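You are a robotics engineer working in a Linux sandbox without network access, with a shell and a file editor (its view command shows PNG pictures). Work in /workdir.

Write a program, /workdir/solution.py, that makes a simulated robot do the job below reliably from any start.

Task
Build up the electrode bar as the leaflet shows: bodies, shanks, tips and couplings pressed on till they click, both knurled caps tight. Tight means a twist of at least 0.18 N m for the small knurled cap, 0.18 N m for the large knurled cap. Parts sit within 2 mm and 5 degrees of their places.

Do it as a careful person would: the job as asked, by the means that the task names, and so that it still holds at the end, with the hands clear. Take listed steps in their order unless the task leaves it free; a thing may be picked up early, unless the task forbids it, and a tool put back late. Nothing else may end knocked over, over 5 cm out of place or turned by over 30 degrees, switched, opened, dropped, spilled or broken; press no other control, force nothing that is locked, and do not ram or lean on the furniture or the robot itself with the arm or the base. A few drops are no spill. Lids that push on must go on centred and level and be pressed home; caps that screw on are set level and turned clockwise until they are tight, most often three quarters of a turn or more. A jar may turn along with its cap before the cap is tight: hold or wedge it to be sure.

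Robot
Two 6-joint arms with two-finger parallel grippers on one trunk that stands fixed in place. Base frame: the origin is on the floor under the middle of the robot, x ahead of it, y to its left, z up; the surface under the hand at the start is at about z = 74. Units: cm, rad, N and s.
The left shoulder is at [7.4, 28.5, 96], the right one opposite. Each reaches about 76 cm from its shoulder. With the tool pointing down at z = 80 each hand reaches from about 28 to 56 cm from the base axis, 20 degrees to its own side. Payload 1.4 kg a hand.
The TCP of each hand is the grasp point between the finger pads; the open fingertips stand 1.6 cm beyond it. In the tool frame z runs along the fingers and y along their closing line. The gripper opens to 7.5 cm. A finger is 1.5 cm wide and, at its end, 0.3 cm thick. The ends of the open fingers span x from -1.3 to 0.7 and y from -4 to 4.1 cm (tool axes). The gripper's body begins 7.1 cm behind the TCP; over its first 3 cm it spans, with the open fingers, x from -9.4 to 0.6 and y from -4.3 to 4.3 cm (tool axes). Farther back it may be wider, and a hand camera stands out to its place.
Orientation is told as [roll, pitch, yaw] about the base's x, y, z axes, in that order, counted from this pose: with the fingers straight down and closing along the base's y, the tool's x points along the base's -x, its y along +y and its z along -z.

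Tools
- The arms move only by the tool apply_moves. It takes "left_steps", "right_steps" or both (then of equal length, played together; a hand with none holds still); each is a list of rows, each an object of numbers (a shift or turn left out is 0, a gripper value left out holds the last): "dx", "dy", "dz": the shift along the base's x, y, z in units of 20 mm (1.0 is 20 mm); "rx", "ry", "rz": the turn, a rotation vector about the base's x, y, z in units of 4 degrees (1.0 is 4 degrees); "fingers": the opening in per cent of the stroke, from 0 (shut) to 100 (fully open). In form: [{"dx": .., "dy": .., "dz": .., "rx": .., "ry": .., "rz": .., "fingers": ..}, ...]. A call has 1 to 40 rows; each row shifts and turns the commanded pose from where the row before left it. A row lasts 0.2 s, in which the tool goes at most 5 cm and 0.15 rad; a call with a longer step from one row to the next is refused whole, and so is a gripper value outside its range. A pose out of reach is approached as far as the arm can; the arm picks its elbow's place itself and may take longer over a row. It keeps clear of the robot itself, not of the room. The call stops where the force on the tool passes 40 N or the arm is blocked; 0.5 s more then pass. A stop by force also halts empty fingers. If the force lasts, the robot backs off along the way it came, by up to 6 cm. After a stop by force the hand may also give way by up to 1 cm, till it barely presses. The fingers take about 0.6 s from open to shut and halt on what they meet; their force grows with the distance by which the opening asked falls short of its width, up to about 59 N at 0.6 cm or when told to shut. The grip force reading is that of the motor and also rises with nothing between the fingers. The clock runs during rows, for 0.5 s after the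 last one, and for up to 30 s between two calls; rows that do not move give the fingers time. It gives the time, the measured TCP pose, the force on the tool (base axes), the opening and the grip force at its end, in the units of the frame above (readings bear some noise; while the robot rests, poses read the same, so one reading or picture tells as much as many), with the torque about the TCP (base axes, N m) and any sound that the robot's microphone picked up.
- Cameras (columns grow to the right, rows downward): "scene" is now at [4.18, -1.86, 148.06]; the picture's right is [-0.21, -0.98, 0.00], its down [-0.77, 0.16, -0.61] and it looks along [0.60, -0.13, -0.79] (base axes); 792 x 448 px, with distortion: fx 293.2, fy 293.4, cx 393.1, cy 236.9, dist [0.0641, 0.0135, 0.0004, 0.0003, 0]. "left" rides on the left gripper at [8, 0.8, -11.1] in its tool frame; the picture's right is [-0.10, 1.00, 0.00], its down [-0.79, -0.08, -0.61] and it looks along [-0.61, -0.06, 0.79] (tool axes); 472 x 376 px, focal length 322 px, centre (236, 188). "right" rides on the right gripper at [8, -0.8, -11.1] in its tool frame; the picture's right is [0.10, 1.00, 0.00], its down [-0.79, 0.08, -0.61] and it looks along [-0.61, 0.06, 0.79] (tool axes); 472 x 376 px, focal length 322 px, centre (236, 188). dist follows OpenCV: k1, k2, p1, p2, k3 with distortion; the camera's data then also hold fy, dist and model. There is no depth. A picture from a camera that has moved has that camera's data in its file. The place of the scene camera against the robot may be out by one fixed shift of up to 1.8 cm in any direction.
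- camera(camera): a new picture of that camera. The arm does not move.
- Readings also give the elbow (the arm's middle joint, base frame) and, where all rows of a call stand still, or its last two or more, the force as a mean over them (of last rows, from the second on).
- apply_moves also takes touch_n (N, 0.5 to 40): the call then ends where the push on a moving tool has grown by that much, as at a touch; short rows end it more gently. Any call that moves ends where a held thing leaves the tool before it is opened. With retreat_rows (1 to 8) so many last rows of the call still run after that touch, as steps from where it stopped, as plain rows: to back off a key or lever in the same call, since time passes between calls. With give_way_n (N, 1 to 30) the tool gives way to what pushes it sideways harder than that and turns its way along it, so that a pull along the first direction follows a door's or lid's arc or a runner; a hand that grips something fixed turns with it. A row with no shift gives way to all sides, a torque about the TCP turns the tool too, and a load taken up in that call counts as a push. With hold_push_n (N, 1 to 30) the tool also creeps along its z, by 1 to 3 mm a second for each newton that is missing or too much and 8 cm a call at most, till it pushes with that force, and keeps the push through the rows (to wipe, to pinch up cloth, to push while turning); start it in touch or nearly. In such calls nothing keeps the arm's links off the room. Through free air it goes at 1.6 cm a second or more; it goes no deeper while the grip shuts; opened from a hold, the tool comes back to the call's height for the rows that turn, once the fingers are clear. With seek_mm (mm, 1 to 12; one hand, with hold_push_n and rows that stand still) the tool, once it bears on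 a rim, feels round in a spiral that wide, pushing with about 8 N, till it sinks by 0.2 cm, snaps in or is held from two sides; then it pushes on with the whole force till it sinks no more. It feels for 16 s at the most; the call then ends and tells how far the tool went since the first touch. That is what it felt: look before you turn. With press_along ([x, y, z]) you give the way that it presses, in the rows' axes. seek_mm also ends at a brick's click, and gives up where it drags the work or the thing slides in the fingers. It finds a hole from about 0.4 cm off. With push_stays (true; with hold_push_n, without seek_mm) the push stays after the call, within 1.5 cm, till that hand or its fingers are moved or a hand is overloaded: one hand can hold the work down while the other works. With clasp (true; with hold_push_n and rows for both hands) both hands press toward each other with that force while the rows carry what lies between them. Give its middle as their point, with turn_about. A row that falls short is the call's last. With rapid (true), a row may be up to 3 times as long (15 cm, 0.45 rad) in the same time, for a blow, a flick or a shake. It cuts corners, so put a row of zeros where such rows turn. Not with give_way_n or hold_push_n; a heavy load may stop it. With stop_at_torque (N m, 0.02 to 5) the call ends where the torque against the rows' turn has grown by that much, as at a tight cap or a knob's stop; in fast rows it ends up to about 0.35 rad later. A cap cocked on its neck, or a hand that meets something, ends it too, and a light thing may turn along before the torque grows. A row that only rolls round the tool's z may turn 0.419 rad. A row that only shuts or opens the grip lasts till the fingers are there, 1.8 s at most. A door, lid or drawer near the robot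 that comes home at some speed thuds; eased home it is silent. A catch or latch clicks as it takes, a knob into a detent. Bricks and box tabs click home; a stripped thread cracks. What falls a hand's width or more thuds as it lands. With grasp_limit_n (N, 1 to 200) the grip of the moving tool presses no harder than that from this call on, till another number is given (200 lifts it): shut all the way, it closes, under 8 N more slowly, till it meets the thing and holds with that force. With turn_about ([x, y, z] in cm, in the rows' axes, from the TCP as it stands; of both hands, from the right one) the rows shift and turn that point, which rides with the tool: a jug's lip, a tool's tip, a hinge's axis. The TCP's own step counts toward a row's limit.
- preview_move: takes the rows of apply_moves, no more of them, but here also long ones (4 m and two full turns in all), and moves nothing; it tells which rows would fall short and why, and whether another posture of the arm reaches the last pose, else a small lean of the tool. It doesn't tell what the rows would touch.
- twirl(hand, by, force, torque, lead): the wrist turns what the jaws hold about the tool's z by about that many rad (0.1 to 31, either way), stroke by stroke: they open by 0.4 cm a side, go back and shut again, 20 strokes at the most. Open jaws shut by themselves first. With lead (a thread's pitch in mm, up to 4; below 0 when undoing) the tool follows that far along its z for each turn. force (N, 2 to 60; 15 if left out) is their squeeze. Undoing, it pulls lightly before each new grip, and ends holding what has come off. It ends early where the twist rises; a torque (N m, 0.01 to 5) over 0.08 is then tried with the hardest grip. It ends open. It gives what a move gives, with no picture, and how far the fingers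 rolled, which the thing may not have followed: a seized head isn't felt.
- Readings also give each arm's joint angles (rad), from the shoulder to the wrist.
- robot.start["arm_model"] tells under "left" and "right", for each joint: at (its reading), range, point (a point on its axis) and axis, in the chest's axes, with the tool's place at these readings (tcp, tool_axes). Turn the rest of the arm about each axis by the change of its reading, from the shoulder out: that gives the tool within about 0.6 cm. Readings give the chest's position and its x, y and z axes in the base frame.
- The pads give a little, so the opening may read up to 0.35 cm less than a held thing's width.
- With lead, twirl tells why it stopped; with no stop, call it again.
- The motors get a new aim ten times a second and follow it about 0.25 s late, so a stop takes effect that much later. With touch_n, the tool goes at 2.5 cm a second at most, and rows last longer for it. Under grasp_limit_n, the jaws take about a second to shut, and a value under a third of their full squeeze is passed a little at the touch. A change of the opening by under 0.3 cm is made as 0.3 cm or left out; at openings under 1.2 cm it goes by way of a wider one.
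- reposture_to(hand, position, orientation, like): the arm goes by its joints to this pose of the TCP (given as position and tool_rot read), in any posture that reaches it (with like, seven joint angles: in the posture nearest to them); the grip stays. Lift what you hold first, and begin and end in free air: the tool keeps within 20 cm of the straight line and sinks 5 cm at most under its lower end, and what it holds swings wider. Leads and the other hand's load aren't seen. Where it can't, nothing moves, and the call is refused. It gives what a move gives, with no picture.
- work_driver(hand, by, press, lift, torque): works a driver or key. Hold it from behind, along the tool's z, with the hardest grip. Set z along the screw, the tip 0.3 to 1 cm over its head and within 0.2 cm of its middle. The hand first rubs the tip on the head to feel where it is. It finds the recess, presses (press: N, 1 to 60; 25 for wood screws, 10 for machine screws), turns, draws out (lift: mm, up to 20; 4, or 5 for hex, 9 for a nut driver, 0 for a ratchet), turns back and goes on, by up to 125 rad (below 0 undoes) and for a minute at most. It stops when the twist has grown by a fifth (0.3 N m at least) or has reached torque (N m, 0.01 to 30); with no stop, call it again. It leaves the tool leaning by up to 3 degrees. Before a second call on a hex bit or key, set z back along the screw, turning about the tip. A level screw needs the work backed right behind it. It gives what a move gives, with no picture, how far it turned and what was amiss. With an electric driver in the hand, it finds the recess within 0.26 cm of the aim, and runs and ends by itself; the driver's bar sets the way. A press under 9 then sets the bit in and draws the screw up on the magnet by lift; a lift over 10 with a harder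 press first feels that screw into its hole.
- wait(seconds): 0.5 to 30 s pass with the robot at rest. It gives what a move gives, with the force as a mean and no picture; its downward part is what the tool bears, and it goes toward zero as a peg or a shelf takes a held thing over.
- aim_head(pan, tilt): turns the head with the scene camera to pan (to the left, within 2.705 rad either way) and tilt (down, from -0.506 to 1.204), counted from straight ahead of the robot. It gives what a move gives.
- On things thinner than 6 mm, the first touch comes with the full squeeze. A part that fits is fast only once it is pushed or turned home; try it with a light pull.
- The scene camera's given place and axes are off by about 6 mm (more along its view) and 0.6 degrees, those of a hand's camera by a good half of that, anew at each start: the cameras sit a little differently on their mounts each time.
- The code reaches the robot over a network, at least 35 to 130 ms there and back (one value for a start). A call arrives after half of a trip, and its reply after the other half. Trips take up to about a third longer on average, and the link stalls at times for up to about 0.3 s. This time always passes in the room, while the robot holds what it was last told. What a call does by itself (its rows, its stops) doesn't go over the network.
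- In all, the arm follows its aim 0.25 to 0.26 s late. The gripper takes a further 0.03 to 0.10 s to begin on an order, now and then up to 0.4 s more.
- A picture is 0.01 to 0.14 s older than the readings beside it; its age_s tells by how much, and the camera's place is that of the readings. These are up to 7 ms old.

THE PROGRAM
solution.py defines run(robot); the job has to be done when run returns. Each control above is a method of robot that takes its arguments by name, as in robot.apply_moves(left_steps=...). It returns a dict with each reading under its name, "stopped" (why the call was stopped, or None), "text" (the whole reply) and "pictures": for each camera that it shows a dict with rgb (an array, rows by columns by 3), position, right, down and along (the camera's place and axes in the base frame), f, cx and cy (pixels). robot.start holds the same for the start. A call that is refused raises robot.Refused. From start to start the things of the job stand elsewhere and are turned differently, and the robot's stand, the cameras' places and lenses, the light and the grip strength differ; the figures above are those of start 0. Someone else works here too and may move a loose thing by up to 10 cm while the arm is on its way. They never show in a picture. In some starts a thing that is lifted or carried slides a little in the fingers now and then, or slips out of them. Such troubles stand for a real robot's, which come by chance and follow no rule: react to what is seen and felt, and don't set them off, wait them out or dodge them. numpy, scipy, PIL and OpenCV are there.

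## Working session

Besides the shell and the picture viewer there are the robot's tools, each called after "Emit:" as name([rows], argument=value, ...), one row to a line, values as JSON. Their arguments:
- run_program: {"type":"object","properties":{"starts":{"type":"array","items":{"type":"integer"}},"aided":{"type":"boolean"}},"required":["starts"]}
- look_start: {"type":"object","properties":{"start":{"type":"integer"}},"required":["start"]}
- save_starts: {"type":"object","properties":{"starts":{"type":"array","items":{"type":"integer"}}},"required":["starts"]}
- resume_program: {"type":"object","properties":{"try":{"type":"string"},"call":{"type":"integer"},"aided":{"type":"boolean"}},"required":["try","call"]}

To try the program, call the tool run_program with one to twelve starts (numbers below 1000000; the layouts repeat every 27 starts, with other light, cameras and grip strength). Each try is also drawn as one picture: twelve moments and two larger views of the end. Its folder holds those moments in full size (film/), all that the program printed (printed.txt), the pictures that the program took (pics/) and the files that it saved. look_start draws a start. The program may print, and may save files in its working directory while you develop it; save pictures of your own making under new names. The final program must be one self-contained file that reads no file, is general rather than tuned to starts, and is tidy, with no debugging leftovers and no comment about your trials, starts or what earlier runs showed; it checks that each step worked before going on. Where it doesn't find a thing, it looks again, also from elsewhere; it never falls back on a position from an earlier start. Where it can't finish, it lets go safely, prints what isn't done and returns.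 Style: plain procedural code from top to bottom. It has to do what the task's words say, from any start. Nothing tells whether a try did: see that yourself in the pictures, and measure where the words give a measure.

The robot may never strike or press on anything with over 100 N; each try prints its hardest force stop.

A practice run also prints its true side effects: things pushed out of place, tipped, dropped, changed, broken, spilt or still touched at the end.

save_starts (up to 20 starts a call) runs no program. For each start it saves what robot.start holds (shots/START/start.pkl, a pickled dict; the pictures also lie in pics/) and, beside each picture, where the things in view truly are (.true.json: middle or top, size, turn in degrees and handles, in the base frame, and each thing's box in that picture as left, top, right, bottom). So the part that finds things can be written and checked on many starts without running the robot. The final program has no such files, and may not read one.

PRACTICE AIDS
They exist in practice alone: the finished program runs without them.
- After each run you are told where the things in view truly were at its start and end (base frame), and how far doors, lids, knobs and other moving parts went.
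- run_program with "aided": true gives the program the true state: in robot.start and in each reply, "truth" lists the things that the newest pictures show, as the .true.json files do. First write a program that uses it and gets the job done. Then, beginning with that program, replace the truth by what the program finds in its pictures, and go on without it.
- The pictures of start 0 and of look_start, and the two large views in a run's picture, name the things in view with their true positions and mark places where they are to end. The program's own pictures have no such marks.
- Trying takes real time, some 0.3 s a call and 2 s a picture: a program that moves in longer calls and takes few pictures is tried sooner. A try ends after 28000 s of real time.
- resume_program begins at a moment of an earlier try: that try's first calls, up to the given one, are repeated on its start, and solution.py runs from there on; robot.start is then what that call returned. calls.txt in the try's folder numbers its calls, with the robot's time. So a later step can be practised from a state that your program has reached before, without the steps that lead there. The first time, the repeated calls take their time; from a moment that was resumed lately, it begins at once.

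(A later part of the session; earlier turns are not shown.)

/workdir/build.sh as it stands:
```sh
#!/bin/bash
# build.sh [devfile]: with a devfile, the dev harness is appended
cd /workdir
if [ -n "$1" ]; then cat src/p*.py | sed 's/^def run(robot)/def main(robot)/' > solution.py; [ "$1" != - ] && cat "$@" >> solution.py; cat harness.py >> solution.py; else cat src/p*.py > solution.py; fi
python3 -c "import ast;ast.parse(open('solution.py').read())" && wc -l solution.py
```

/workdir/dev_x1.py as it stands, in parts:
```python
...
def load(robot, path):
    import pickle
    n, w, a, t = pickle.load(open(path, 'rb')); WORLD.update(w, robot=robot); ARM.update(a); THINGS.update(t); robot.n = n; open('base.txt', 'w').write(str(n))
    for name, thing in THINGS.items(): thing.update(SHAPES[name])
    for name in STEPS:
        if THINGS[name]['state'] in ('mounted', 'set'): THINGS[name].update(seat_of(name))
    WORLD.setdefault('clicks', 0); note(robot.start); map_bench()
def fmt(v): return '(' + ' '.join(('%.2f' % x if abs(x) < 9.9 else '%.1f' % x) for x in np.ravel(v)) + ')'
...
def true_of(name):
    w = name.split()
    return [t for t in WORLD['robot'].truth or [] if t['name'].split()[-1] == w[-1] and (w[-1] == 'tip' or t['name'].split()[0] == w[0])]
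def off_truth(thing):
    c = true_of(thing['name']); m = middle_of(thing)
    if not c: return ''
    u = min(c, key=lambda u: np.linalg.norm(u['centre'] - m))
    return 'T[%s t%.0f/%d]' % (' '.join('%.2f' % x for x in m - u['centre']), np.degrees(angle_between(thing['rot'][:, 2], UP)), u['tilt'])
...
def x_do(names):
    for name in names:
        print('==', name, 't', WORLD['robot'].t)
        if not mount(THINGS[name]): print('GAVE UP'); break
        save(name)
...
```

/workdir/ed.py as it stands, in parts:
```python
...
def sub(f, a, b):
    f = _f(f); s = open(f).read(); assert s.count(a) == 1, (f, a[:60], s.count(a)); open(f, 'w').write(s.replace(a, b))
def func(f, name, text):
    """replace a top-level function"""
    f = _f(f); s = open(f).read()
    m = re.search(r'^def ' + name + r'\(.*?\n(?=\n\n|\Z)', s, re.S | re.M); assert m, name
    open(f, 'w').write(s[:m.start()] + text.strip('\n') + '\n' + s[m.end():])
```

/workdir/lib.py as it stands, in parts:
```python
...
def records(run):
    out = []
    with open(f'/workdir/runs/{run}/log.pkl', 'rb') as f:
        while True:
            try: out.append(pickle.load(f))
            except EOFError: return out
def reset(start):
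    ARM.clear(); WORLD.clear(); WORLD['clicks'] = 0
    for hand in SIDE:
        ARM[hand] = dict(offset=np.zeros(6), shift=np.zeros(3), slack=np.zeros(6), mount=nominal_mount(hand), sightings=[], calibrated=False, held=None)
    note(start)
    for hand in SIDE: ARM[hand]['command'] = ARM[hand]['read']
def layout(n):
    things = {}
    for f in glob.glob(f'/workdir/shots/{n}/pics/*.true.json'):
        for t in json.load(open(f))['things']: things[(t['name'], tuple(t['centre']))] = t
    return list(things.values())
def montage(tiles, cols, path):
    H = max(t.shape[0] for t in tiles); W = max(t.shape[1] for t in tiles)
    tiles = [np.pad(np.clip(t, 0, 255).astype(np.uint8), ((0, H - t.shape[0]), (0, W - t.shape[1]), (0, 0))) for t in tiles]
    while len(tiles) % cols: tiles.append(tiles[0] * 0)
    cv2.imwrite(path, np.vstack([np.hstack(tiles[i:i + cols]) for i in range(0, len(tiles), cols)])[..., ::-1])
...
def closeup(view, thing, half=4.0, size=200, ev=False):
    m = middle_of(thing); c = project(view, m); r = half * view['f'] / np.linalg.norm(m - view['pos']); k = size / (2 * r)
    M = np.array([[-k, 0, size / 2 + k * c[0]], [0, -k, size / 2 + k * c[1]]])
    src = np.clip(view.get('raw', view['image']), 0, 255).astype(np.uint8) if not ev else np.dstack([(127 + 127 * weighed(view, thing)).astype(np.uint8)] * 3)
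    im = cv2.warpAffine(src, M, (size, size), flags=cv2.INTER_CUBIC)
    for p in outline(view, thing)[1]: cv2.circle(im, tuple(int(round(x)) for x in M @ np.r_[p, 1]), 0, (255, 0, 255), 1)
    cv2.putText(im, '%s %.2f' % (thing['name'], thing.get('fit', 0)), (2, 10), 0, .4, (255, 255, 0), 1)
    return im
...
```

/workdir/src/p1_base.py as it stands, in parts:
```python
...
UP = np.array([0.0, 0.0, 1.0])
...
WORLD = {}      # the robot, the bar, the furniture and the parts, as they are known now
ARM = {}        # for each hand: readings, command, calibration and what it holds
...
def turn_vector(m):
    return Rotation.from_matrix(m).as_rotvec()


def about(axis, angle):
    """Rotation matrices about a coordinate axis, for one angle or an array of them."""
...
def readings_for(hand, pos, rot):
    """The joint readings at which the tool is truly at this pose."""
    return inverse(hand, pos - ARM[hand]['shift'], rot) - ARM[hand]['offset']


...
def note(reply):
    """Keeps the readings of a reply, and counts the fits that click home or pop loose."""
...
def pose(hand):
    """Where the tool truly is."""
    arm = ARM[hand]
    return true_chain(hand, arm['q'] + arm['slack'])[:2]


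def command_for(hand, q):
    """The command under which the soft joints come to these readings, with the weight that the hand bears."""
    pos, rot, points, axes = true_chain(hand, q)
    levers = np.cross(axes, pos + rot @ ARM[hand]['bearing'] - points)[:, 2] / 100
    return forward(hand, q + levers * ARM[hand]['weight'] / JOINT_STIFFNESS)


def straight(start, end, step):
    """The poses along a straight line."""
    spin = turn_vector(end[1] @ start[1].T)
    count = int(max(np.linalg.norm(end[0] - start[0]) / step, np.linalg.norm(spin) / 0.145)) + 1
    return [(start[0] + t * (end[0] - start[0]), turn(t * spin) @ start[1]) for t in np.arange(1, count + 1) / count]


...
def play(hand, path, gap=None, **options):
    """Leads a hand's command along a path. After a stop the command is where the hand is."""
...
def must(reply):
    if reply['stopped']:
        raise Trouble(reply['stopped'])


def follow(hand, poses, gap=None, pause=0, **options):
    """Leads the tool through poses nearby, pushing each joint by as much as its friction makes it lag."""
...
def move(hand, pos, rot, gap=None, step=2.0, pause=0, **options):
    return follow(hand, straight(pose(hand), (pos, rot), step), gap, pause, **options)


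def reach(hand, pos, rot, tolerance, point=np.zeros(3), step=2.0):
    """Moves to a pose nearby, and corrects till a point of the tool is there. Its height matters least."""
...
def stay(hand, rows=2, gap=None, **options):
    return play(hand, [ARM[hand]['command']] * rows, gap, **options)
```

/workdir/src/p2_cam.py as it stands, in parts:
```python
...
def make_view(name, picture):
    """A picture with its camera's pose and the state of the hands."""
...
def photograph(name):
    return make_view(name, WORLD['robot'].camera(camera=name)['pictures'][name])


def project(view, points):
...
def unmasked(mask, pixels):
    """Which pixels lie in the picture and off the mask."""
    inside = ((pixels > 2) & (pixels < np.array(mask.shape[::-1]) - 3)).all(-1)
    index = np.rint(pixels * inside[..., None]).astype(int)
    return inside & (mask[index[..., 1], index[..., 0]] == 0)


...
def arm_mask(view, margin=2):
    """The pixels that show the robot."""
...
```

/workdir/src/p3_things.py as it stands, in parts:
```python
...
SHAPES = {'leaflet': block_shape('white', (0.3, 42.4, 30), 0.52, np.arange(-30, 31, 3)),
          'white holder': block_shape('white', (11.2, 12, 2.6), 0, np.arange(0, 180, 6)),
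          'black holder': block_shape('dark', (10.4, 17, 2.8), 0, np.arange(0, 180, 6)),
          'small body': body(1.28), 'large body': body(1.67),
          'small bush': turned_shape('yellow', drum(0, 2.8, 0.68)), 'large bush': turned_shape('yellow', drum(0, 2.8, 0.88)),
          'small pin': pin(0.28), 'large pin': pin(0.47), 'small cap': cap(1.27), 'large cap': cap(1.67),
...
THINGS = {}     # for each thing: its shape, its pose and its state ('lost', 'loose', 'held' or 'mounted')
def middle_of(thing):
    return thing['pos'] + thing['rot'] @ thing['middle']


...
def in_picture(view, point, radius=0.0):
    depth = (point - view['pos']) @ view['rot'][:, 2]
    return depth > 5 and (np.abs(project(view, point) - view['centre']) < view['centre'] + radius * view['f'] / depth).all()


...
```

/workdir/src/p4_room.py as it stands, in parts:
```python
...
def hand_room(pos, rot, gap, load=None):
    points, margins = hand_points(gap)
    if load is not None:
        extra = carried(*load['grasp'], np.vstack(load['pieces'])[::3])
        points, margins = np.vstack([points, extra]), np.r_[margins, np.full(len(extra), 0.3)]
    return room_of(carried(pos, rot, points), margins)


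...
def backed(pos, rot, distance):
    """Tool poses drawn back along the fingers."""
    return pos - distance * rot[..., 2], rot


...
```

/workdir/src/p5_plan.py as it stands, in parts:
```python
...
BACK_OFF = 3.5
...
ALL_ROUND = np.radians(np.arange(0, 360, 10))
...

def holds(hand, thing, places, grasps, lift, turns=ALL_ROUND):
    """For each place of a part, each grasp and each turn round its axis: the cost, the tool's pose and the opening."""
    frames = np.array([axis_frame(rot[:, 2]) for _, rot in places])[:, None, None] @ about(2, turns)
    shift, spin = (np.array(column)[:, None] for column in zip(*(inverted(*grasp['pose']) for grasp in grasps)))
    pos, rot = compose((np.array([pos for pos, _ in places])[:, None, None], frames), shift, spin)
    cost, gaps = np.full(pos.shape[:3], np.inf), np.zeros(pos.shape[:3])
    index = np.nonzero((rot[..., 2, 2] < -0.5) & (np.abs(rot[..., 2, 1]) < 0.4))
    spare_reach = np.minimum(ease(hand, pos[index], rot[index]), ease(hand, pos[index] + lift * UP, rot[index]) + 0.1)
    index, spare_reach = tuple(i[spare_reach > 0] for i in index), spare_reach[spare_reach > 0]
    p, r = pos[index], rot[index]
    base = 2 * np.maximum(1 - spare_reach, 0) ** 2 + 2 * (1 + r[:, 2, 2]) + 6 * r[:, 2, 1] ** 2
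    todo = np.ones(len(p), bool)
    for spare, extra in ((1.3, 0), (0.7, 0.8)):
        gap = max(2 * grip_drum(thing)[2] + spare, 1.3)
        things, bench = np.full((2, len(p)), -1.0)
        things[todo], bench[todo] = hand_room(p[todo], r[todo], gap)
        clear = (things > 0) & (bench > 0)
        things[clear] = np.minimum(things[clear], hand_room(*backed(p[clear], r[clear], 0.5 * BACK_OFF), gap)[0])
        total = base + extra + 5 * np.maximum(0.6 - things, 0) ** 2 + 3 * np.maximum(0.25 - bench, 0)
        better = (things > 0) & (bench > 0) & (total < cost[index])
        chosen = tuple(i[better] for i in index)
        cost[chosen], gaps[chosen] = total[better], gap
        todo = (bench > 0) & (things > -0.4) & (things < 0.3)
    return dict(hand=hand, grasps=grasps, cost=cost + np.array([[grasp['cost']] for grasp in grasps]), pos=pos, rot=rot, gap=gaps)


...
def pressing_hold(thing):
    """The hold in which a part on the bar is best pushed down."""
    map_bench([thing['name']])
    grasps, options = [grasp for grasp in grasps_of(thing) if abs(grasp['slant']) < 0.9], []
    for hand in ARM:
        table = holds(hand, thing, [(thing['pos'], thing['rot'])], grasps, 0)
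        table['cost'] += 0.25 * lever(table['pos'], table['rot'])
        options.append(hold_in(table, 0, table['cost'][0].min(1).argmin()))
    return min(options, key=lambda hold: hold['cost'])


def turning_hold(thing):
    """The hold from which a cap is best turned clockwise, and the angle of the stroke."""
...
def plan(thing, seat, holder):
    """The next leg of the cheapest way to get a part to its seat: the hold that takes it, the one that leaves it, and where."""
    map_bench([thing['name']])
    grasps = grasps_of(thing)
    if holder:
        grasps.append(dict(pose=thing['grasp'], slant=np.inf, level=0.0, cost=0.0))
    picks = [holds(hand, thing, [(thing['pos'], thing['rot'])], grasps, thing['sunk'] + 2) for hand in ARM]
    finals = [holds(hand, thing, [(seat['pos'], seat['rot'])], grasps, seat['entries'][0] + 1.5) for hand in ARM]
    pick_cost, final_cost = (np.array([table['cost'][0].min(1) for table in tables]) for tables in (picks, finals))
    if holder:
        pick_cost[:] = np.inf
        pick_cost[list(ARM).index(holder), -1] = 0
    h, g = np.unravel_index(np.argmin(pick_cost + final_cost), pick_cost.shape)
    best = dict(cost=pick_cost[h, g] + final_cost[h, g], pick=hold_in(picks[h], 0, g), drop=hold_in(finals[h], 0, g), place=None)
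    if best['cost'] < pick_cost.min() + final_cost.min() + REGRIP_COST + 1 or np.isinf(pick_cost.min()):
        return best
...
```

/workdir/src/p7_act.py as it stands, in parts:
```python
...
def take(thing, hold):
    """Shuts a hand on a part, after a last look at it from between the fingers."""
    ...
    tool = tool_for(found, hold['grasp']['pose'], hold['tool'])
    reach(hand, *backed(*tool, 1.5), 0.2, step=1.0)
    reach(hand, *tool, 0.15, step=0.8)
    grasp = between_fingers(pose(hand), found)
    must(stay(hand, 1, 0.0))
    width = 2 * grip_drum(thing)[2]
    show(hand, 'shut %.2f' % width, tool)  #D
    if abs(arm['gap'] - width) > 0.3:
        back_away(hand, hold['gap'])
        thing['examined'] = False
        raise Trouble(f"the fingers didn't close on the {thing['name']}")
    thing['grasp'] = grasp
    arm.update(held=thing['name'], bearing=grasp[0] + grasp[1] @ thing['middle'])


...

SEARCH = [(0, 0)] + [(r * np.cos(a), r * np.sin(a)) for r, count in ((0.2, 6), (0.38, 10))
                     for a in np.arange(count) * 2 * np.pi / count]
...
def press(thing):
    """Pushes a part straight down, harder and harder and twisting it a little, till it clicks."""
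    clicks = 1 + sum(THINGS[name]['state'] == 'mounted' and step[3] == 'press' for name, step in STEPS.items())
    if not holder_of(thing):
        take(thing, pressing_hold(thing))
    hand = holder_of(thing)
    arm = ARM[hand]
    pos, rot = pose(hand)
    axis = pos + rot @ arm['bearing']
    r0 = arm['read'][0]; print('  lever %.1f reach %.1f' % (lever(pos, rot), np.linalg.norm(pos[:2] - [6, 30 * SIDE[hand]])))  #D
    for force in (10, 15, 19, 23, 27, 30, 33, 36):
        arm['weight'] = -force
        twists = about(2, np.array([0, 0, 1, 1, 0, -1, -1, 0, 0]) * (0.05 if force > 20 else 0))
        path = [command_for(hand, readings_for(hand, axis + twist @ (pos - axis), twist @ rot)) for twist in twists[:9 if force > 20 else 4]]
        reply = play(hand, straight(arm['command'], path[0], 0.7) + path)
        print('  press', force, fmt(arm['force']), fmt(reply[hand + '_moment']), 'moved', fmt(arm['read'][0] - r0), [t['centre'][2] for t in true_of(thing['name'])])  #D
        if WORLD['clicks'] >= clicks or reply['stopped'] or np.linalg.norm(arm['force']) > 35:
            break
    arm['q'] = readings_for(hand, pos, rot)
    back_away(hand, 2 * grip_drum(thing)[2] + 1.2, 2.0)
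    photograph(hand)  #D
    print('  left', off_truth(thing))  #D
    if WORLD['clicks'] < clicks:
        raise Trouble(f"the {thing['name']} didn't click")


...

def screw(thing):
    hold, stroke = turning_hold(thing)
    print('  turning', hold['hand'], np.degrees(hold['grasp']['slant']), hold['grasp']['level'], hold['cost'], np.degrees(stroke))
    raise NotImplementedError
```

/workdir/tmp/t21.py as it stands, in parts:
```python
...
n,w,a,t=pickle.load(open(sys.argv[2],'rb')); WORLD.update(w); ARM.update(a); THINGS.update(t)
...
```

```bash
cd /workdir && cat lib.py && cat ed.py && ls runs shots
```

```text
# offline helpers: load the sources and replay logs
import glob, pickle, json, os, sys
import numpy as np, cv2
np.set_printoptions(precision=2, suppress=True, linewidth=200)
for _f in sorted(glob.glob('/workdir/src/p*.py')):
    exec(compile(open(_f).read(), _f, 'exec'))
def records(run):
    out = []
    with open(f'/workdir/runs/{run}/log.pkl', 'rb') as f:
        while True:
            try: out.append(pickle.load(f))
            except EOFError: return out
def reset(start):
    ARM.clear(); WORLD.clear(); WORLD['clicks'] = 0
    for hand in SIDE:
        ARM[hand] = dict(offset=np.zeros(6), shift=np.zeros(3), slack=np.zeros(6), mount=nominal_mount(hand), sightings=[], calibrated=False, held=None)
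    note(start)
    for hand in SIDE: ARM[hand]['command'] = ARM[hand]['read']
def layout(n):
    things = {}
    for f in glob.glob(f'/workdir/shots/{n}/pics/*.true.json'):
        for t in json.load(open(f))['things']: things[(t['name'], tuple(t['centre']))] = t
    return list(things.values())
def montage(tiles, cols, path):
    H = max(t.shape[0] for t in tiles); W = max(t.shape[1] for t in tiles)
    tiles = [np.pad(np.clip(t, 0, 255).astype(np.uint8), ((0, H - t.shape[0]), (0, W - t.shape[1]), (0, 0))) for t in tiles]
    while len(tiles) % cols: tiles.append(tiles[0] * 0)
    cv2.imwrite(path, np.vstack([np.hstack(tiles[i:i + cols]) for i in range(0, len(tiles), cols)])[..., ::-1])
def replay_survey(run, hands=('right', 'left')):
    R = records(run); reset(R[0][2]); views = []
    for hand in SIDE: fit_mount(hand, [make_view(hand, R[0][2]['pictures'][hand])])
    for i, (name, k, r) in enumerate(R[1:], 1):
        note(r)
        if name != 'camera': continue
        v = make_view(k['camera'], r['pictures'][k['camera']]); v['n'] = i; v['raw'] = r['pictures'][k['camera']]['rgb']; views.append(v)
        if v['name'] == 'scene': find_bar(v); continue
        if v['name'] not in hands: continue
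        own = [u for u in views if u['name'] == v['name']]
        if len(own) <= 4:
            sight_bar(v, arm_mask(v, 6)); calibrate()
            if len(own) == 4: fit_mount(v['name'], own); ARM[v['name']]['calibrated'] = True; calibrate()
    for v in views: place_view(v)
    return views
def part_axis(t):
    a, b = np.radians(t['yaw']), np.radians(t['tilt'])
    return np.array([-np.cos(a) * np.sin(b), -np.sin(a) * np.sin(b), np.cos(b)])
def fresh_things():
    THINGS.clear()
    for name, shape in SHAPES.items(): THINGS[name] = dict(shape, name=name, state='lost', pos=np.zeros(3), rot=np.eye(3), sunk=0.0)
def short_name(n):
    w = n.split()
    return 'tip' if w[-1] == 'tip' else w[0] + ' ' + w[-1]
def drawn(view, things=None, k=1):
    im = cv2.resize(np.clip(view.get('raw', view['image']), 0, 255).astype(np.uint8), None, fx=k, fy=k, interpolation=cv2.INTER_CUBIC)
    for t in things if things is not None else THINGS.values():
        if t['state'] == 'lost' or not in_picture(view, middle_of(t), 5): continue
        px = (outline(view, t)[1] + .5) * k - .5
        for p in px: cv2.circle(im, (int(round(p[0])), int(round(p[1]))), 0, (255, 0, 255), 1)
    return im if view['name'] == 'scene' else np.ascontiguousarray(im[::-1, ::-1])
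def compare(truth):
    for t in THINGS.values():
        c = [u for u in truth if short_name(u['name']) == short_name(t['name'])]
        if t['state'] == 'lost': print(f"{t['name']:14s} LOST", [u['centre'] for u in c]); continue
        m = middle_of(t); u = min(c, key=lambda u: np.linalg.norm(u['centre'] - m)) if c else None
        print(f"{t['name']:14s} {m} fit {t['fit']:.2f} seen {t['seen']:.2f} axis {t['rot'][:,2]}", '' if u is None else f"err {m - u['centre']} dir {t['rot'][:,2] @ part_axis(u):.2f}")
def replay006(n, skip=1):
    L = pickle.load(open(f'/workdir/runs/006_start{n}/log.pkl', 'rb')); S = pickle.load(open(f'/workdir/shots/{n}/start.pkl', 'rb'))
    reset(S); views = []
    WORLD['bar'] = (np.array([46.8, -12, 74.]), about(2, -0.03))
    for d in L:
        note(d['r'])
        v = make_view(d['cam'], d['pic']); v['raw'] = d['pic']['rgb']; views.append(v)
    views = [v for v in views if v['name'] != 'scene']
    for h in SIDE: fit_mount(h, [v for v in views if v['name'] == h][::3])
    for v in views[::skip]:
        place_view(v); c = sight_bar(v, arm_mask(v, 6)); v['cam'] = c; calibrate()
        if len(ARM[v['name']]['sightings']) >= 4: ARM[v['name']]['calibrated'] = True
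    for v in views: place_view(v)
    return views
def true_thing(t):
    name = short_name(t['name']); name = 'first tip' if name == 'tip' else name
    if 'holder' in name: return None
    ax = part_axis(t) * (-1 if name == 'long shank' else 1)
    return placed(dict(SHAPES[name], name=name, state='loose'), np.array(t['centre']), axis_frame(ax), 2.2 if 'tube' in name else 0.0)
def closeup(view, thing, half=4.0, size=200, ev=False):
    m = middle_of(thing); c = project(view, m); r = half * view['f'] / np.linalg.norm(m - view['pos']); k = size / (2 * r)
    M = np.array([[-k, 0, size / 2 + k * c[0]], [0, -k, size / 2 + k * c[1]]])
    src = np.clip(view.get('raw', view['image']), 0, 255).astype(np.uint8) if not ev else np.dstack([(127 + 127 * weighed(view, thing)).astype(np.uint8)] * 3)
    im = cv2.warpAffine(src, M, (size, size), flags=cv2.INTER_CUBIC)
    for p in outline(view, thing)[1]: cv2.circle(im, tuple(int(round(x)) for x in M @ np.r_[p, 1]), 0, (255, 0, 255), 1)
    cv2.putText(im, '%s %.2f' % (thing['name'], thing.get('fit', 0)), (2, 10), 0, .4, (255, 255, 0), 1)
    return im
exec(open('/workdir/dev_x1.py').read())
class _R: truth = None; n = 0; t = 0
def load_snap(run, n):
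    view, w, a, t, thing, truth = pickle.load(open(f'/workdir/runs/{run}/snap/{n:04d}.pkl', 'rb'))
    WORLD.clear(); ARM.clear(); THINGS.clear(); WORLD.update(w, robot=_R); ARM.update(a); THINGS.update(t); _R.truth = truth; _R.n = n
    for name, x in THINGS.items(): x.update(SHAPES[name])
    thing.update(SHAPES[thing['name']])
    R = _cache.setdefault(run, None) or records(run); _cache[run] = R
    base = int(open(f'/workdir/runs/{run}/base.txt').read()) if os.path.exists(f'/workdir/runs/{run}/base.txt') else 0
    i = n - base
    while R[i][0] != 'camera': i -= 1
    view['raw'] = R[i][2]['pictures'][view['name']]['rgb']; view['image'] = cv2.GaussianBlur(view['raw'].astype(np.float32), (0, 0), 0.6)
    return view, thing
_cache = {}
def with_bar(view, camera, k=2, things=()):
    im = cv2.resize(view['raw'], None, fx=k, fy=k, interpolation=cv2.INTER_CUBIC)
    for p in (project(camera, BAR_EDGES[0]) + .5) * k - .5: cv2.circle(im, (int(round(p[0])), int(round(p[1]))), 1, (0, 255, 255), -1)
    for t in things:
        for p in (outline(view, t)[1] + .5) * k - .5: cv2.circle(im, (int(round(p[0])), int(round(p[1]))), 0, (255, 0, 255), 1)
    return np.ascontiguousarray(im[::-1, ::-1])
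import glob, re
def _f(f):
    return glob.glob('/workdir/src/' + f + '*')[0] if f.startswith('p') else f
def sub(f, a, b):
    f = _f(f); s = open(f).read(); assert s.count(a) == 1, (f, a[:60], s.count(a)); open(f, 'w').write(s.replace(a, b))
def func(f, name, text):
    """replace a top-level function"""
    f = _f(f); s = open(f).read()
    m = re.search(r'^def ' + name + r'\(.*?\n(?=\n\n|\Z)', s, re.S | re.M); assert m, name
    open(f, 'w').write(s[:m.start()] + text.strip('\n') + '\n' + s[m.end():])
runs:
002_start1
003_start0
004_start0
006_start0
006_start27
006_start54
007_start0
008_start1
008_start2
009_start1
010_start1
011_start1
012_start1
012_start3
013_start1
014_start1
014_start4
015_start4
016_start4
017_start4
018_start4
019_start4
020_start4
021_start4
022_start1
023_start1

shots:
0
1
10
11
12
13
14
15
16
17
18
19
2
27
28
3
4
5
54
6
7
8
9
```

View /workdir/start0/pics/000_scene.png

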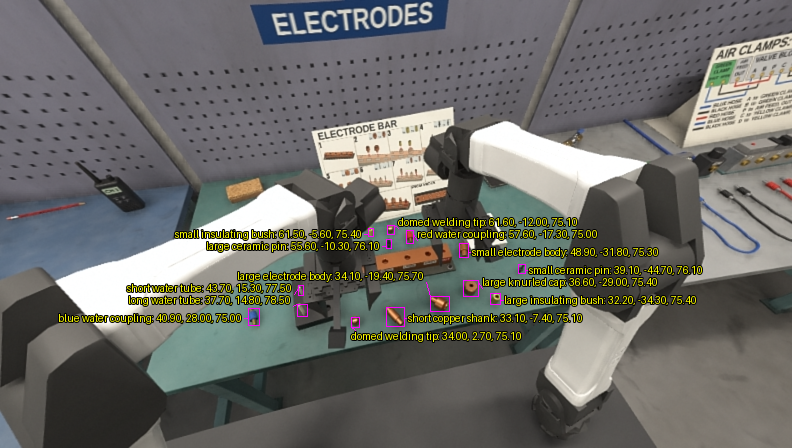

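```bash
cd /workdir && cat > tmp/e1.py <<'EOF'
from ed import *
func('p7', 'screw', '''
def screw(thing):
    """Turns a cap clockwise, stroke by stroke, till it is tight."""
    hold, stroke = turning_hold(thing)
    print('  turning', hold['hand'], np.degrees(hold['grasp']['slant']), hold['grasp']['level'], hold['cost'], np.degrees(stroke))  #D
    take(thing, hold)
    hand, arm = hold['hand'], ARM[hold['hand']]
    pos, rot = pose(hand)
    axis = pos + rot @ arm['bearing']
    angles = np.linspace(0, stroke, int(stroke / 0.1) + 2)
    for _ in range(int(5 * 2 * np.pi / stroke)):
        arc = [(axis + spin @ (pos - axis) - CAP_PITCH * angle / (2 * np.pi) * UP, spin @ rot) for angle, spin in zip(angles, about(2, -angles))]
        arm['weight'] = -4.0
        stay_at = command_for(hand, readings_for(hand, pos, rot))
        play(hand, [stay_at] * 2)
        reply = play(hand, [command_for(hand, readings_for(hand, *station)) for station in arc + arc[-1:]], stop_at_torque=TIGHT)
        turned = -turn_vector(pose(hand)[1] @ rot.T)[2]
        thing['turned'] = thing.get('turned', 0.0) + turned
        print('  stroke %.0f %.0f' % (np.degrees(turned), np.degrees(thing['turned'])), fmt(arm['force']), fmt(reply[hand + '_moment']), '%.2f' % (pose(hand)[0] - pos)[2], reply['stopped'])  #D
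        if reply['stopped']:
            break
        loosen(hand, hold['gap'])
        pos = pos - CAP_PITCH * turned / (2 * np.pi) * UP
        follow(hand, arc[::-2])
        reach(hand, pos, rot, 0.15)
        must(stay(hand, 1, 0.0))
    back_away(hand, hold['gap'])
    photograph(hand)  #D
    print('  left', off_truth(thing), true_of(thing['name']))  #D
''')
func('p7', 'back_away', '''
def loosen(hand, gap, push=0.0):
    """Eases off to a light push and opens the fingers."""
    arm = ARM[hand]
    arm.update(weight=-push, trim=np.zeros(6))
    eased = command_for(hand, arm['q'])
    play(hand, straight(arm['command'], eased, 1.0) + [eased])
    stay(hand, 1, gap)
    arm['weight'] = 0.0


def back_away(hand, gap, push=0.0):
    """Lets go and draws the fingers back."""
    ARM[hand]['held'] = None
    loosen(hand, gap, push)
    move(hand, *backed(*pose(hand), BACK_OFF), step=1.0)
''')
sub('p7', "SEARCH = [(0, 0)]", "CAP_PITCH, TIGHT = 0.15, 0.3\nSEARCH = [(0, 0)]")
sub('p7', """        twists = about(2, np.array([0, 0, 1, 1, 0, -1, -1, 0, 0]) * (0.05 if force > 20 else 0))
        path = [command_for(hand, readings_for(hand, axis + twist @ (pos - axis), twist @ rot)) for twist in twists[:9 if force > 20 else 4]]
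        reply = play(hand, straight(arm['command'], path[0], 0.7) + path)
""", """        push = command_for(hand, readings_for(hand, pos, rot))
        reply = play(hand, straight(arm['command'], push, 0.7) + [push] * 4)
""")
sub('p7', "    axis = pos + rot @ arm['bearing']\n    r0 =", "    r0 =")
sub('p7', "harder and harder and twisting it a little, till", "harder and harder, till")
sub('p5', """def holds(hand, thing, places, grasps, lift, turns=ALL_ROUND):
    \"\"\"For each place of a part, each grasp and each turn round its axis: the cost, the tool's pose and the opening.\"\"\"""",
"""def holds(hand, thing, places, grasps, lift, turns=ALL_ROUND, dip=0.0):
    \"\"\"For each place of a part, each grasp and each turn round its axis: the cost, the tool's pose and the opening.

    The hand must be able to lift the part by so much, and its shut fingers must have room to dip by so much.
    \"\"\"""")
sub('p5', """        total = base + extra""", """        if dip:
            things[clear] = np.minimum(things[clear], hand_room(p[clear] - dip * UP, r[clear], gap - spare)[0] + 0.15)
        total = base + extra""")
sub('p5', "grasps, 0)\n        table['cost'] += 0.25", "grasps, 0, dip=0.6)\n        table['cost'] += 0.25")
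sub('p5', "grasps, 0)\n        for steps", "grasps, 0, dip=0.6)\n        for steps")
sub('p5', "seat['entries'][0] + 1.5) for hand in ARM]", "seat['entries'][0] + 1.5, dip=0.4) for hand in ARM]")
EOF
python3 tmp/e1.py 2>&1 || PYTHONPATH=/workdir python3 tmp/e1.py
cat > dev_m.py <<'EOF'
def main(robot):
    load(robot, '/workdir/runs/022_start1/state_small_cap_set.pkl')
    x_do(['small cap', 'large cap'])
EOF
./build.sh dev_x1.py dev_m.py; cat runs/022_start1/saved.txt
```

```text
1781 solution.py
small cap set 433
small cap 582
```

```bash
cd /workdir && grep -n "dip" src/p5_plan.py | cut -c1-160; grep -c "def loosen" src/p7_act.py
```

```text
44:def holds(hand, thing, places, grasps, lift, turns=ALL_ROUND, dip=0.0):
47:    The hand must be able to lift the part by so much, and its shut fingers must have room to dip by so much.
65:        if dip:
66:            things[clear] = np.minimum(things[clear], hand_room(p[clear] - dip * UP, r[clear], gap - spare)[0] + 0.15)
106:        table = holds(hand, thing, [(thing['pos'], thing['rot'])], grasps, 0, dip=0.6)
117:        table = holds(hand, thing, [(thing['pos'], thing['rot'])], grasps, 0, dip=0.6)
133:    finals = [holds(hand, thing, [(seat['pos'], seat['rot'])], grasps, seat['entries'][0] + 1.5, dip=0.4) for hand in ARM]
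1
```

Emit:
resume_program(try="022_start1", call=433, aided=true)

```text
start 1: the program ran to its end; ended at 956 s after 194 calls; force stops 0; side effects: none; picture: runs/024_start1/film.png
truly, at the start (base frame, cm): long water tube middle [44.2, 20.0, 78.5], turned -82.0 degrees; short water tube middle [50.1, 20.9, 77.5], turned -82.0 degrees; small insulating bush middle [33.6, 13.2, 75.4], turned 108.0 degrees; small ceramic pin middle [40.8, -41.1, 76.1], turned -112.0 degrees; large insulating bush middle [57.5, -0.9, 75.4], turned -105.0 degrees; large ceramic pin middle [42.3, -48.1, 76.1], turned -52.0 degrees; long copper shank middle [42.5, 10.1, 75.1], turned -36.0 degrees; domed welding tip middle [70.0, 11.4, 75.1], turned 151.0 degrees; short copper shank middle [52.4, 28.4, 75.1], turned -18.0 degrees; domed welding tip middle [32.8, 6.7, 75.1], turned -144.0 degrees; small knurled cap middle [35.3, -28.3, 75.4], turned 118.0 degrees; large electrode body middle [58.9, -25.3, 75.7], turned -128.0 degrees; large knurled cap middle [42.3, -30.9, 75.4], turned -171.0 degrees; blue water coupling middle [32.7, -1.3, 75.0], turned -33.0 degrees; red water coupling middle [39.8, 4.5, 75.0], turned -177.0 degrees; black shank holder middle [50.5, 18.1, 75.4], turned -82.0 degrees
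truly, at the end (base frame, cm): long water tube middle [44.2, 20.0, 78.5], turned -82.0 degrees; short water tube middle [50.1, 20.9, 77.5], turned -82.0 degrees; small ceramic pin middle [48.0, -7.8, 82.5], turned 108.0 degrees; large ceramic pin middle [48.0, -14.2, 82.5], turned -171.0 degrees; long copper shank middle [42.5, 10.1, 75.1], turned -36.0 degrees; domed welding tip middle [70.0, 11.4, 75.1], turned 151.0 degrees; short copper shank middle [52.4, 28.4, 75.1], turned -18.0 degrees; domed welding tip middle [32.8, 6.7, 75.1], turned -144.0 degrees; small electrode body middle [48.0, -7.8, 78.8], turned 170.0 degrees; small knurled cap middle [48.0, -7.8, 81.7], turned 9.0 degrees; large electrode body middle [48.0, -14.2, 78.8], turned 179.0 degrees; large knurled cap middle [48.0, -14.2, 81.7], turned -99.0 degrees; blue water coupling middle [32.7, -1.3, 75.0], turned -33.0 degrees; red water coupling middle [39.8, 4.5, 75.0], turned -177.0 degrees; leaflet middle [75.0, -14.6, 87.3], turned -94.0 degrees; black shank holder middle [50.5, 18.1, 75.4], turned -82.0 degrees
```

```bash
cd /workdir && cut -c1-260 runs/024_start1/out.txt
```

```text
== small cap t 0
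  turning right 10.0 2.0 1.4039503443744497 119.99999999999999
  #440 shut 2.54 err (-0.01 -0.05 -0.02) 0.3deg gap 2.52
  stroke 119 119 (-0.10 0.60 3.90) (-0.20 0.15 0.06) -0.13 None
  stroke 119 238 (-3.30 -1.20 2.50) (0.01 -0.24 0.03) -0.07 None
  stroke 119 357 (0.90 0.70 4.30) (-0.08 -0.14 0.05) 0.09 None
  stroke 119 476 (1.00 2.10 4.80) (-0.23 0.12 0.04) -0.02 None
  stroke 119 595 (3.00 2.20 4.10) (-0.29 0.26 0.08) -0.10 None
  stroke 119 714 (-1.00 0.00 3.60) (-0.24 0.09 0.10) -0.01 None
  stroke 119 833 (-1.90 0.20 2.10) (-0.08 0.02 0.05) -0.07 None
  stroke 119 952 (-0.70 0.60 2.00) (0.06 -0.12 0.01) -0.01 None
  stroke 119 1071 (-1.00 -0.90 3.30) (-0.25 0.37 0.06) 0.16 None
   !! #514 t=758.0 apply_moves {'stop_at_torque': 0.3} ['stopped in row 7 (right hand): the torque grew by the amount asked; the commanded pose is now the measured one']
  stroke 27 1099 (0.00 0.20 -0.60) (-0.09 0.05 -0.09) 0.27 stopped in row 7 (right hand): the torque grew by the amount asked; the commanded pose is now the measured one
  left T[0.17 -0.33 0.40 t0/0] [{'name': 'small knurled cap', 'centre': [48.0, -7.8, 81.7], 'size': [2.6, 2.6, 2.8], 'yaw': 9.0, 'tilt': 0, 'foot_top_z': [80.3, 83.1]}]
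== large cap t 761.3
  examine (42.0 -31.0 75.6) fit 0.38 seen 1.00 lead 1.00 T[-0.26 -0.12 0.23 t90/0] #521
  TROUBLE the large cap isn't where it was 521
  examine (41.8 -31.2 75.4) fit 0.72 seen 1.00 lead 1.00 T[-0.46 -0.32 0.00 t0/0] #524
  plan 0.0 r s0 l2.0 c0.0 yaw30 -> r s0 l2.0 c0.0 yaw120 
  take 0.78 0.83 (0.08 -0.13 0.19) T[-0.38 -0.46 0.19 t0/0] #527
  #531 shut 3.34 err (0.05 0.02 -0.02) 0.4deg gap 3.29
  held 0.84 (-0.05 0.04 0.05) 0.2deg T[-0.36 -0.34 0.17 t1/0] #533
  plan 0.0 r sinf l0.0 c0.0 yaw-10 -> r sinf l0.0 c0.0 yaw120 
  seat (0.08 -0.12 0.02) (-0.07 -0.04)
  held 0.95 (0.00 -0.00 0.02) -0.3deg T[0.18 -0.59 0.18 t0/1] #536
  peck 3.9 (0.00 0.00) from (0.04 -0.04 4.62) to (-0.06 -0.02 2.63) F (-0.20 -0.90 0.10)
  in (-0.06 -0.06 0.17) F (1.80 0.20 2.80)
  left T[0.12 -0.33 -0.00 t0/0]
  turning right 0.0 2.0 1.1714559622195633 119.99999999999999
  #554 shut 3.34 err (0.03 -0.02 0.25) 0.2deg gap 3.29
  stroke 119 119 (1.70 0.70 4.20) (-0.10 -0.13 0.00) -0.22 None
  stroke 119 238 (9.40 2.60 3.60) (-0.21 0.36 0.05) -0.05 None
  stroke 119 357 (9.00 4.00 4.90) (-0.26 0.32 0.06) 0.01 None
  stroke 119 477 (0.70 0.70 3.40) (-0.07 -0.04 0.06) -0.20 None
  stroke 119 596 (1.40 0.80 4.70) (-0.17 -0.19 0.02) 0.02 None
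  stroke 119 715 (10.1 2.90 3.40) (-0.15 0.42 0.13) -0.11 None
  stroke 119 834 (3.40 1.90 4.70) (-0.19 0.14 0.05) -0.24 None
  stroke 119 953 (3.50 1.80 3.60) (-0.07 0.22 0.05) -0.18 None
  stroke 119 1072 (5.80 2.50 3.20) (-0.11 0.36 0.10) -0.20 None
   !! #623 t=953.0 apply_moves {'stop_at_torque': 0.3} ['stopped in row 7 (right hand): the torque grew by the amount asked; the commanded pose is now the measured one']
  stroke 25 1097 (0.40 0.20 0.10) (-0.20 0.05 -0.11) -0.09 stopped in row 7 (right hand): the torque grew by the amount asked; the commanded pose is now the measured one
  left T[0.12 -0.33 0.40 t0/0] [{'name': 'large knurled cap', 'centre': [48.0, -14.2, 81.7], 'size': [3.4, 3.4, 2.8], 'yaw': -99.0, 'tilt': 0, 'foot_top_z': [80.3, 83.1]}]
real 469 cpu 3
```

View /workdir/runs/024_start1/film.png

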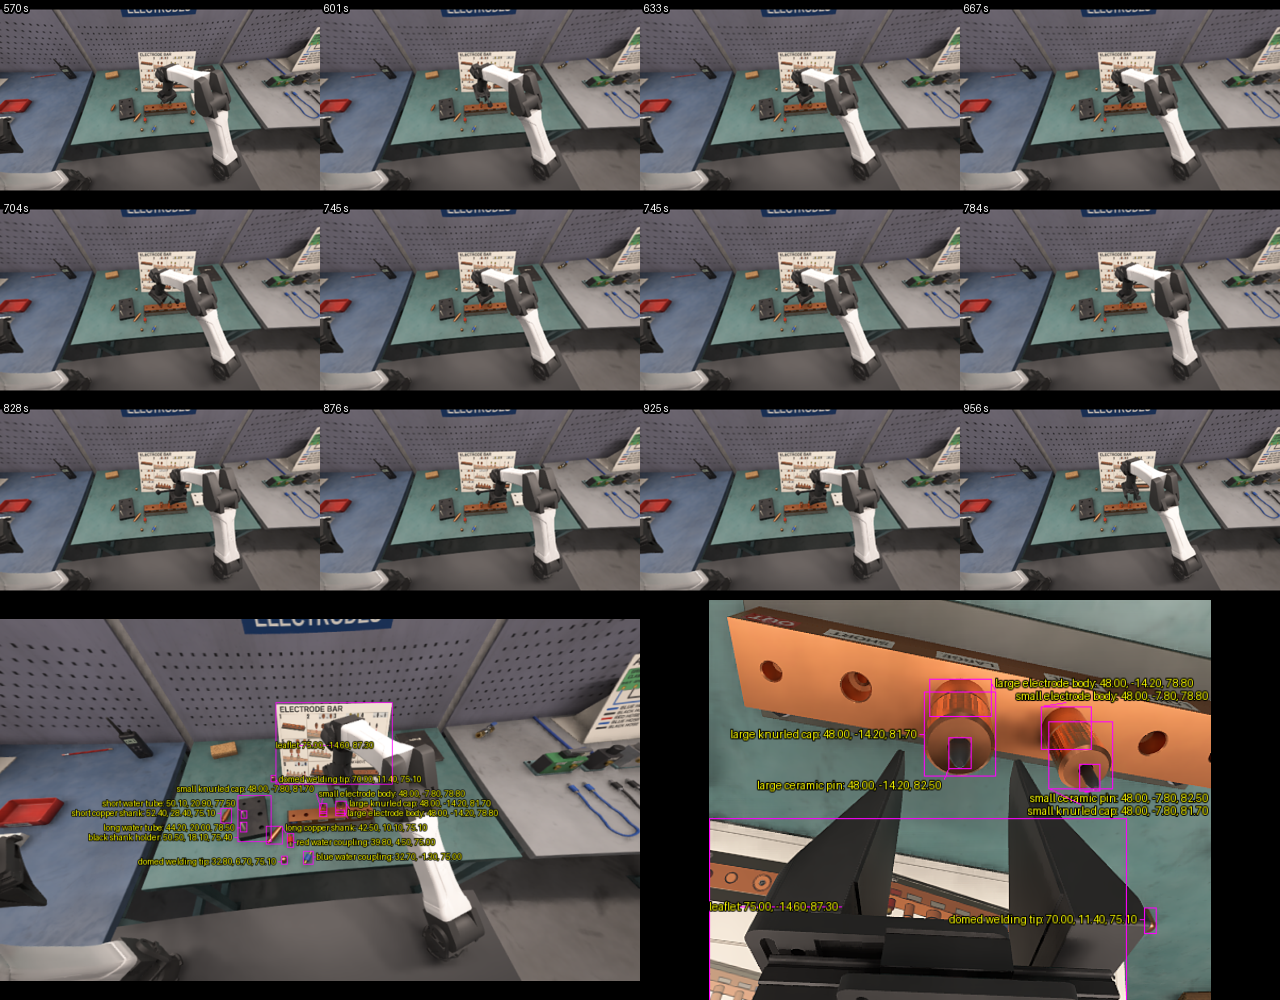

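```bash
cd /workdir && cat > tmp/t1.py <<'EOF'
from lib import *
for n in range(20):
    L = layout(n); H = [t for t in L if 'black' in t['name']]
    if not H: print(n, 'no holder', [(t['name'][:5], t['centre'], t['yaw']) for t in L if 'tube' in t['name']]); continue
    h = H[0]; R = about(2, np.radians(h['yaw']))
    print(n, h['centre'], h['size'], h['yaw'], [(t['name'][:5], ((np.array(t['centre']) - h['centre']) @ R).round(1).tolist(), t['tilt']) for t in L if 'tube' in t['name']])
EOF
PYTHONPATH=. python3 tmp/t1.py
```

```text
Traceback (most recent call last):
  File "/workdir/tmp/t1.py", line 1, in <module>
    from lib import *
  File "/workdir/lib.py", line 3, in <module>
    import numpy as np, cv2
ModuleNotFoundError: No module named 'cv2'
```

```bash
cd /workdir && echo $PYTHONPATH; python3 tmp/t1.py
```

```text
0 no holder [('long ', [37.7, 14.8, 78.5], -85.0), ('short', [43.7, 15.3, 77.5], -85.0)]
1 [50.5, 18.1, 75.4] [10.4, 17.0, 2.8] -82.0 [('long ', [-2.8, -6.0, 3.1], 0), ('short', [-2.8, -0.0, 2.1], 0)]
2 [54.0, 13.2, 75.4] [10.4, 17.0, 2.8] -92.0 [('long ', [-2.8, -6.0, 3.1], 0), ('short', [-2.8, 0.0, 2.1], 0)]
3 no holder [('long ', [36.1, 18.9, 78.5], -103.0), ('short', [42.0, 17.5, 77.5], -103.0)]
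4 [49.0, 24.9, 75.4] [10.4, 17.0, 2.8] -89.0 [('long ', [-2.8, -6.0, 3.1], 0)]
5 [48.8, 34.8, 75.4] [10.4, 17.0, 2.8] -84.0 [('long ', [-2.7, -5.9, 3.1], 0)]
6 [48.9, 15.9, 75.4] [10.4, 17.0, 2.8] -93.0 [('long ', [-2.9, -6.0, 3.1], 0)]
7 [61.2, 36.0, 75.4] [10.4, 17.0, 2.8] -102.0 []
8 [57.1, 24.7, 75.4] [10.4, 17.0, 2.8] -104.0 []
9 [59.2, 35.0, 75.4] [10.4, 17.0, 2.8] -98.0 [('long ', [-2.9, -6.0, 3.1], 0)]
10 [59.1, 28.3, 75.4] [10.4, 17.0, 2.8] -92.0 []
11 no holder [('long ', [44.5, 17.8, 78.5], -87.0), ('short', [50.5, 18.1, 77.5], -87.0)]
12 no holder [('long ', [47.9, 25.6, 78.5], -128.0), ('short', [52.7, 21.9, 77.5], -128.0)]
13 no holder [('long ', [45.0, 29.8, 78.5], -90.0), ('short', [51.0, 29.8, 77.5], -90.0)]
14 no holder [('long ', [50.0, 19.8, 78.5], -90.0), ('short', [56.0, 19.8, 77.5], -90.0)]
15 [56.6, 25.1, 75.4] [10.4, 17.0, 2.8] -90.0 [('long ', [-2.8, -6.0, 3.1], 0), ('short', [-2.8, 0.0, 2.1], 0)]
16 no holder [('long ', [45.8, 9.4, 78.5], -89.0), ('short', [51.8, 9.5, 77.5], -89.0)]
17 no holder [('long ', [48.4, 27.9, 78.5], -91.0), ('short', [54.4, 27.8, 77.5], -91.0)]
18 no holder [('long ', [41.2, 33.9, 78.5], -69.0), ('short', [46.8, 36.0, 77.5], -69.0)]
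19 no holder [('long ', [44.4, 34.9, 78.5], -99.0), ('short', [50.3, 34.0, 77.5], -99.0)]
```

```bash
cd /workdir && cat > tmp/t2.py <<'EOF'
from lib import *
import pickle
tiles = []
for run in ('014_start1', '014_start4', '012_start3'):
    print(run, os.listdir(f'runs/{run}'))
    R = records(run)
    n, w, a, t = pickle.load(open(f'runs/{run}/state_survey.pkl', 'rb'))
    reset(R[0][2]); WORLD.update(w); THINGS.clear(); THINGS.update(t)
    for h in a: ARM[h].update({k: a[h][k] for k in ('offset', 'shift', 'mount')})
    for name, x in THINGS.items(): x.update(SHAPES[name])
    print([(k, THINGS[k]['state'], middle_of(THINGS[k]), THINGS[k].get('fit')) for k in ('black holder', 'long tube', 'short tube')])
    own = []
    for i, (name, k, r) in enumerate(R[1:n + 1], 1):
        note(r)
        if name != 'camera' or k['camera'] == 'scene': continue
        v = make_view(k['camera'], r['pictures'][k['camera']]); v['raw'] = r['pictures'][k['camera']]['rgb']
        H = THINGS['black holder']
        if in_picture(v, middle_of(H)) and unmasked(arm_mask(v), project(v, middle_of(H)[None]))[0]:
            own.append((v, H))
    for v, H in own[:4]:
        H = dict(H, fit=0)
        tiles.append(closeup(v, H, 12, 300))
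        tiles.append(closeup(v, dict(H, colour='white', name='long tube'), 12, 300, ev=True))
montage(tiles, 4, 'tmp/a.png')
EOF
python3 tmp/t2.py
```

```text
014_start1 ['state_large_pin.pkl', 'state_small_body.pkl', 'state_large_bush.pkl', 'film', 'state_large_body.pkl', 'calls.txt', 'solution.py', 'state_small_body_set.pkl', 'state_large_body_set.pkl', 'snap', 'state_small_bush_set.pkl', 'state_survey.pkl', 'printed.txt', 'out.txt', 'saved.txt', 'state_small_pin_set.pkl', 'state_small_bush.pkl', 'pics', 'log.pkl', 'state_large_bush_set.pkl', 'state_large_pin_set.pkl', 'film.png', 'state_small_pin.pkl']
[('black holder', 'loose', array([50.6 , 17.67, 75.4 ]), np.float64(0.9466468324137891)), ('long tube', 'lost', array([0. , 0. , 3.9]), None), ('short tube', 'loose', array([44.44, 20.28, 77.5 ]), np.float64(0.8585988239557938))]
014_start4 ['film', 'calls.txt', 'solution.py', 'state_small_body_set.pkl', 'snap', 'state_survey.pkl', 'printed.txt', 'out.txt', 'saved.txt', 'pics', 'log.pkl', 'film.png']
[('black holder', 'loose', array([49.33, 24.8 , 75.32]), np.float64(0.9107802640733357)), ('long tube', 'lost', array([0. , 0. , 3.9]), None), ('short tube', 'lost', array([0. , 0. , 2.9]), None)]
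012_start3 ['film', 'calls.txt', 'solution.py', 'state_small_body_set.pkl', 'snap', 'state_survey.pkl', 'printed.txt', 'out.txt', 'pics', 'log.pkl', 'film.png']
[('black holder', 'loose', array([41.33, 14.39, 75.4 ]), np.float64(0.8582026351012606)), ('long tube', 'loose', array([35.85, 18.53, 78.5 ]), np.float64(0.7653481742853709)), ('short tube', 'loose', array([ 45.3 , -18.95,  74.25]), np.float64(0.598786485563932))]
```

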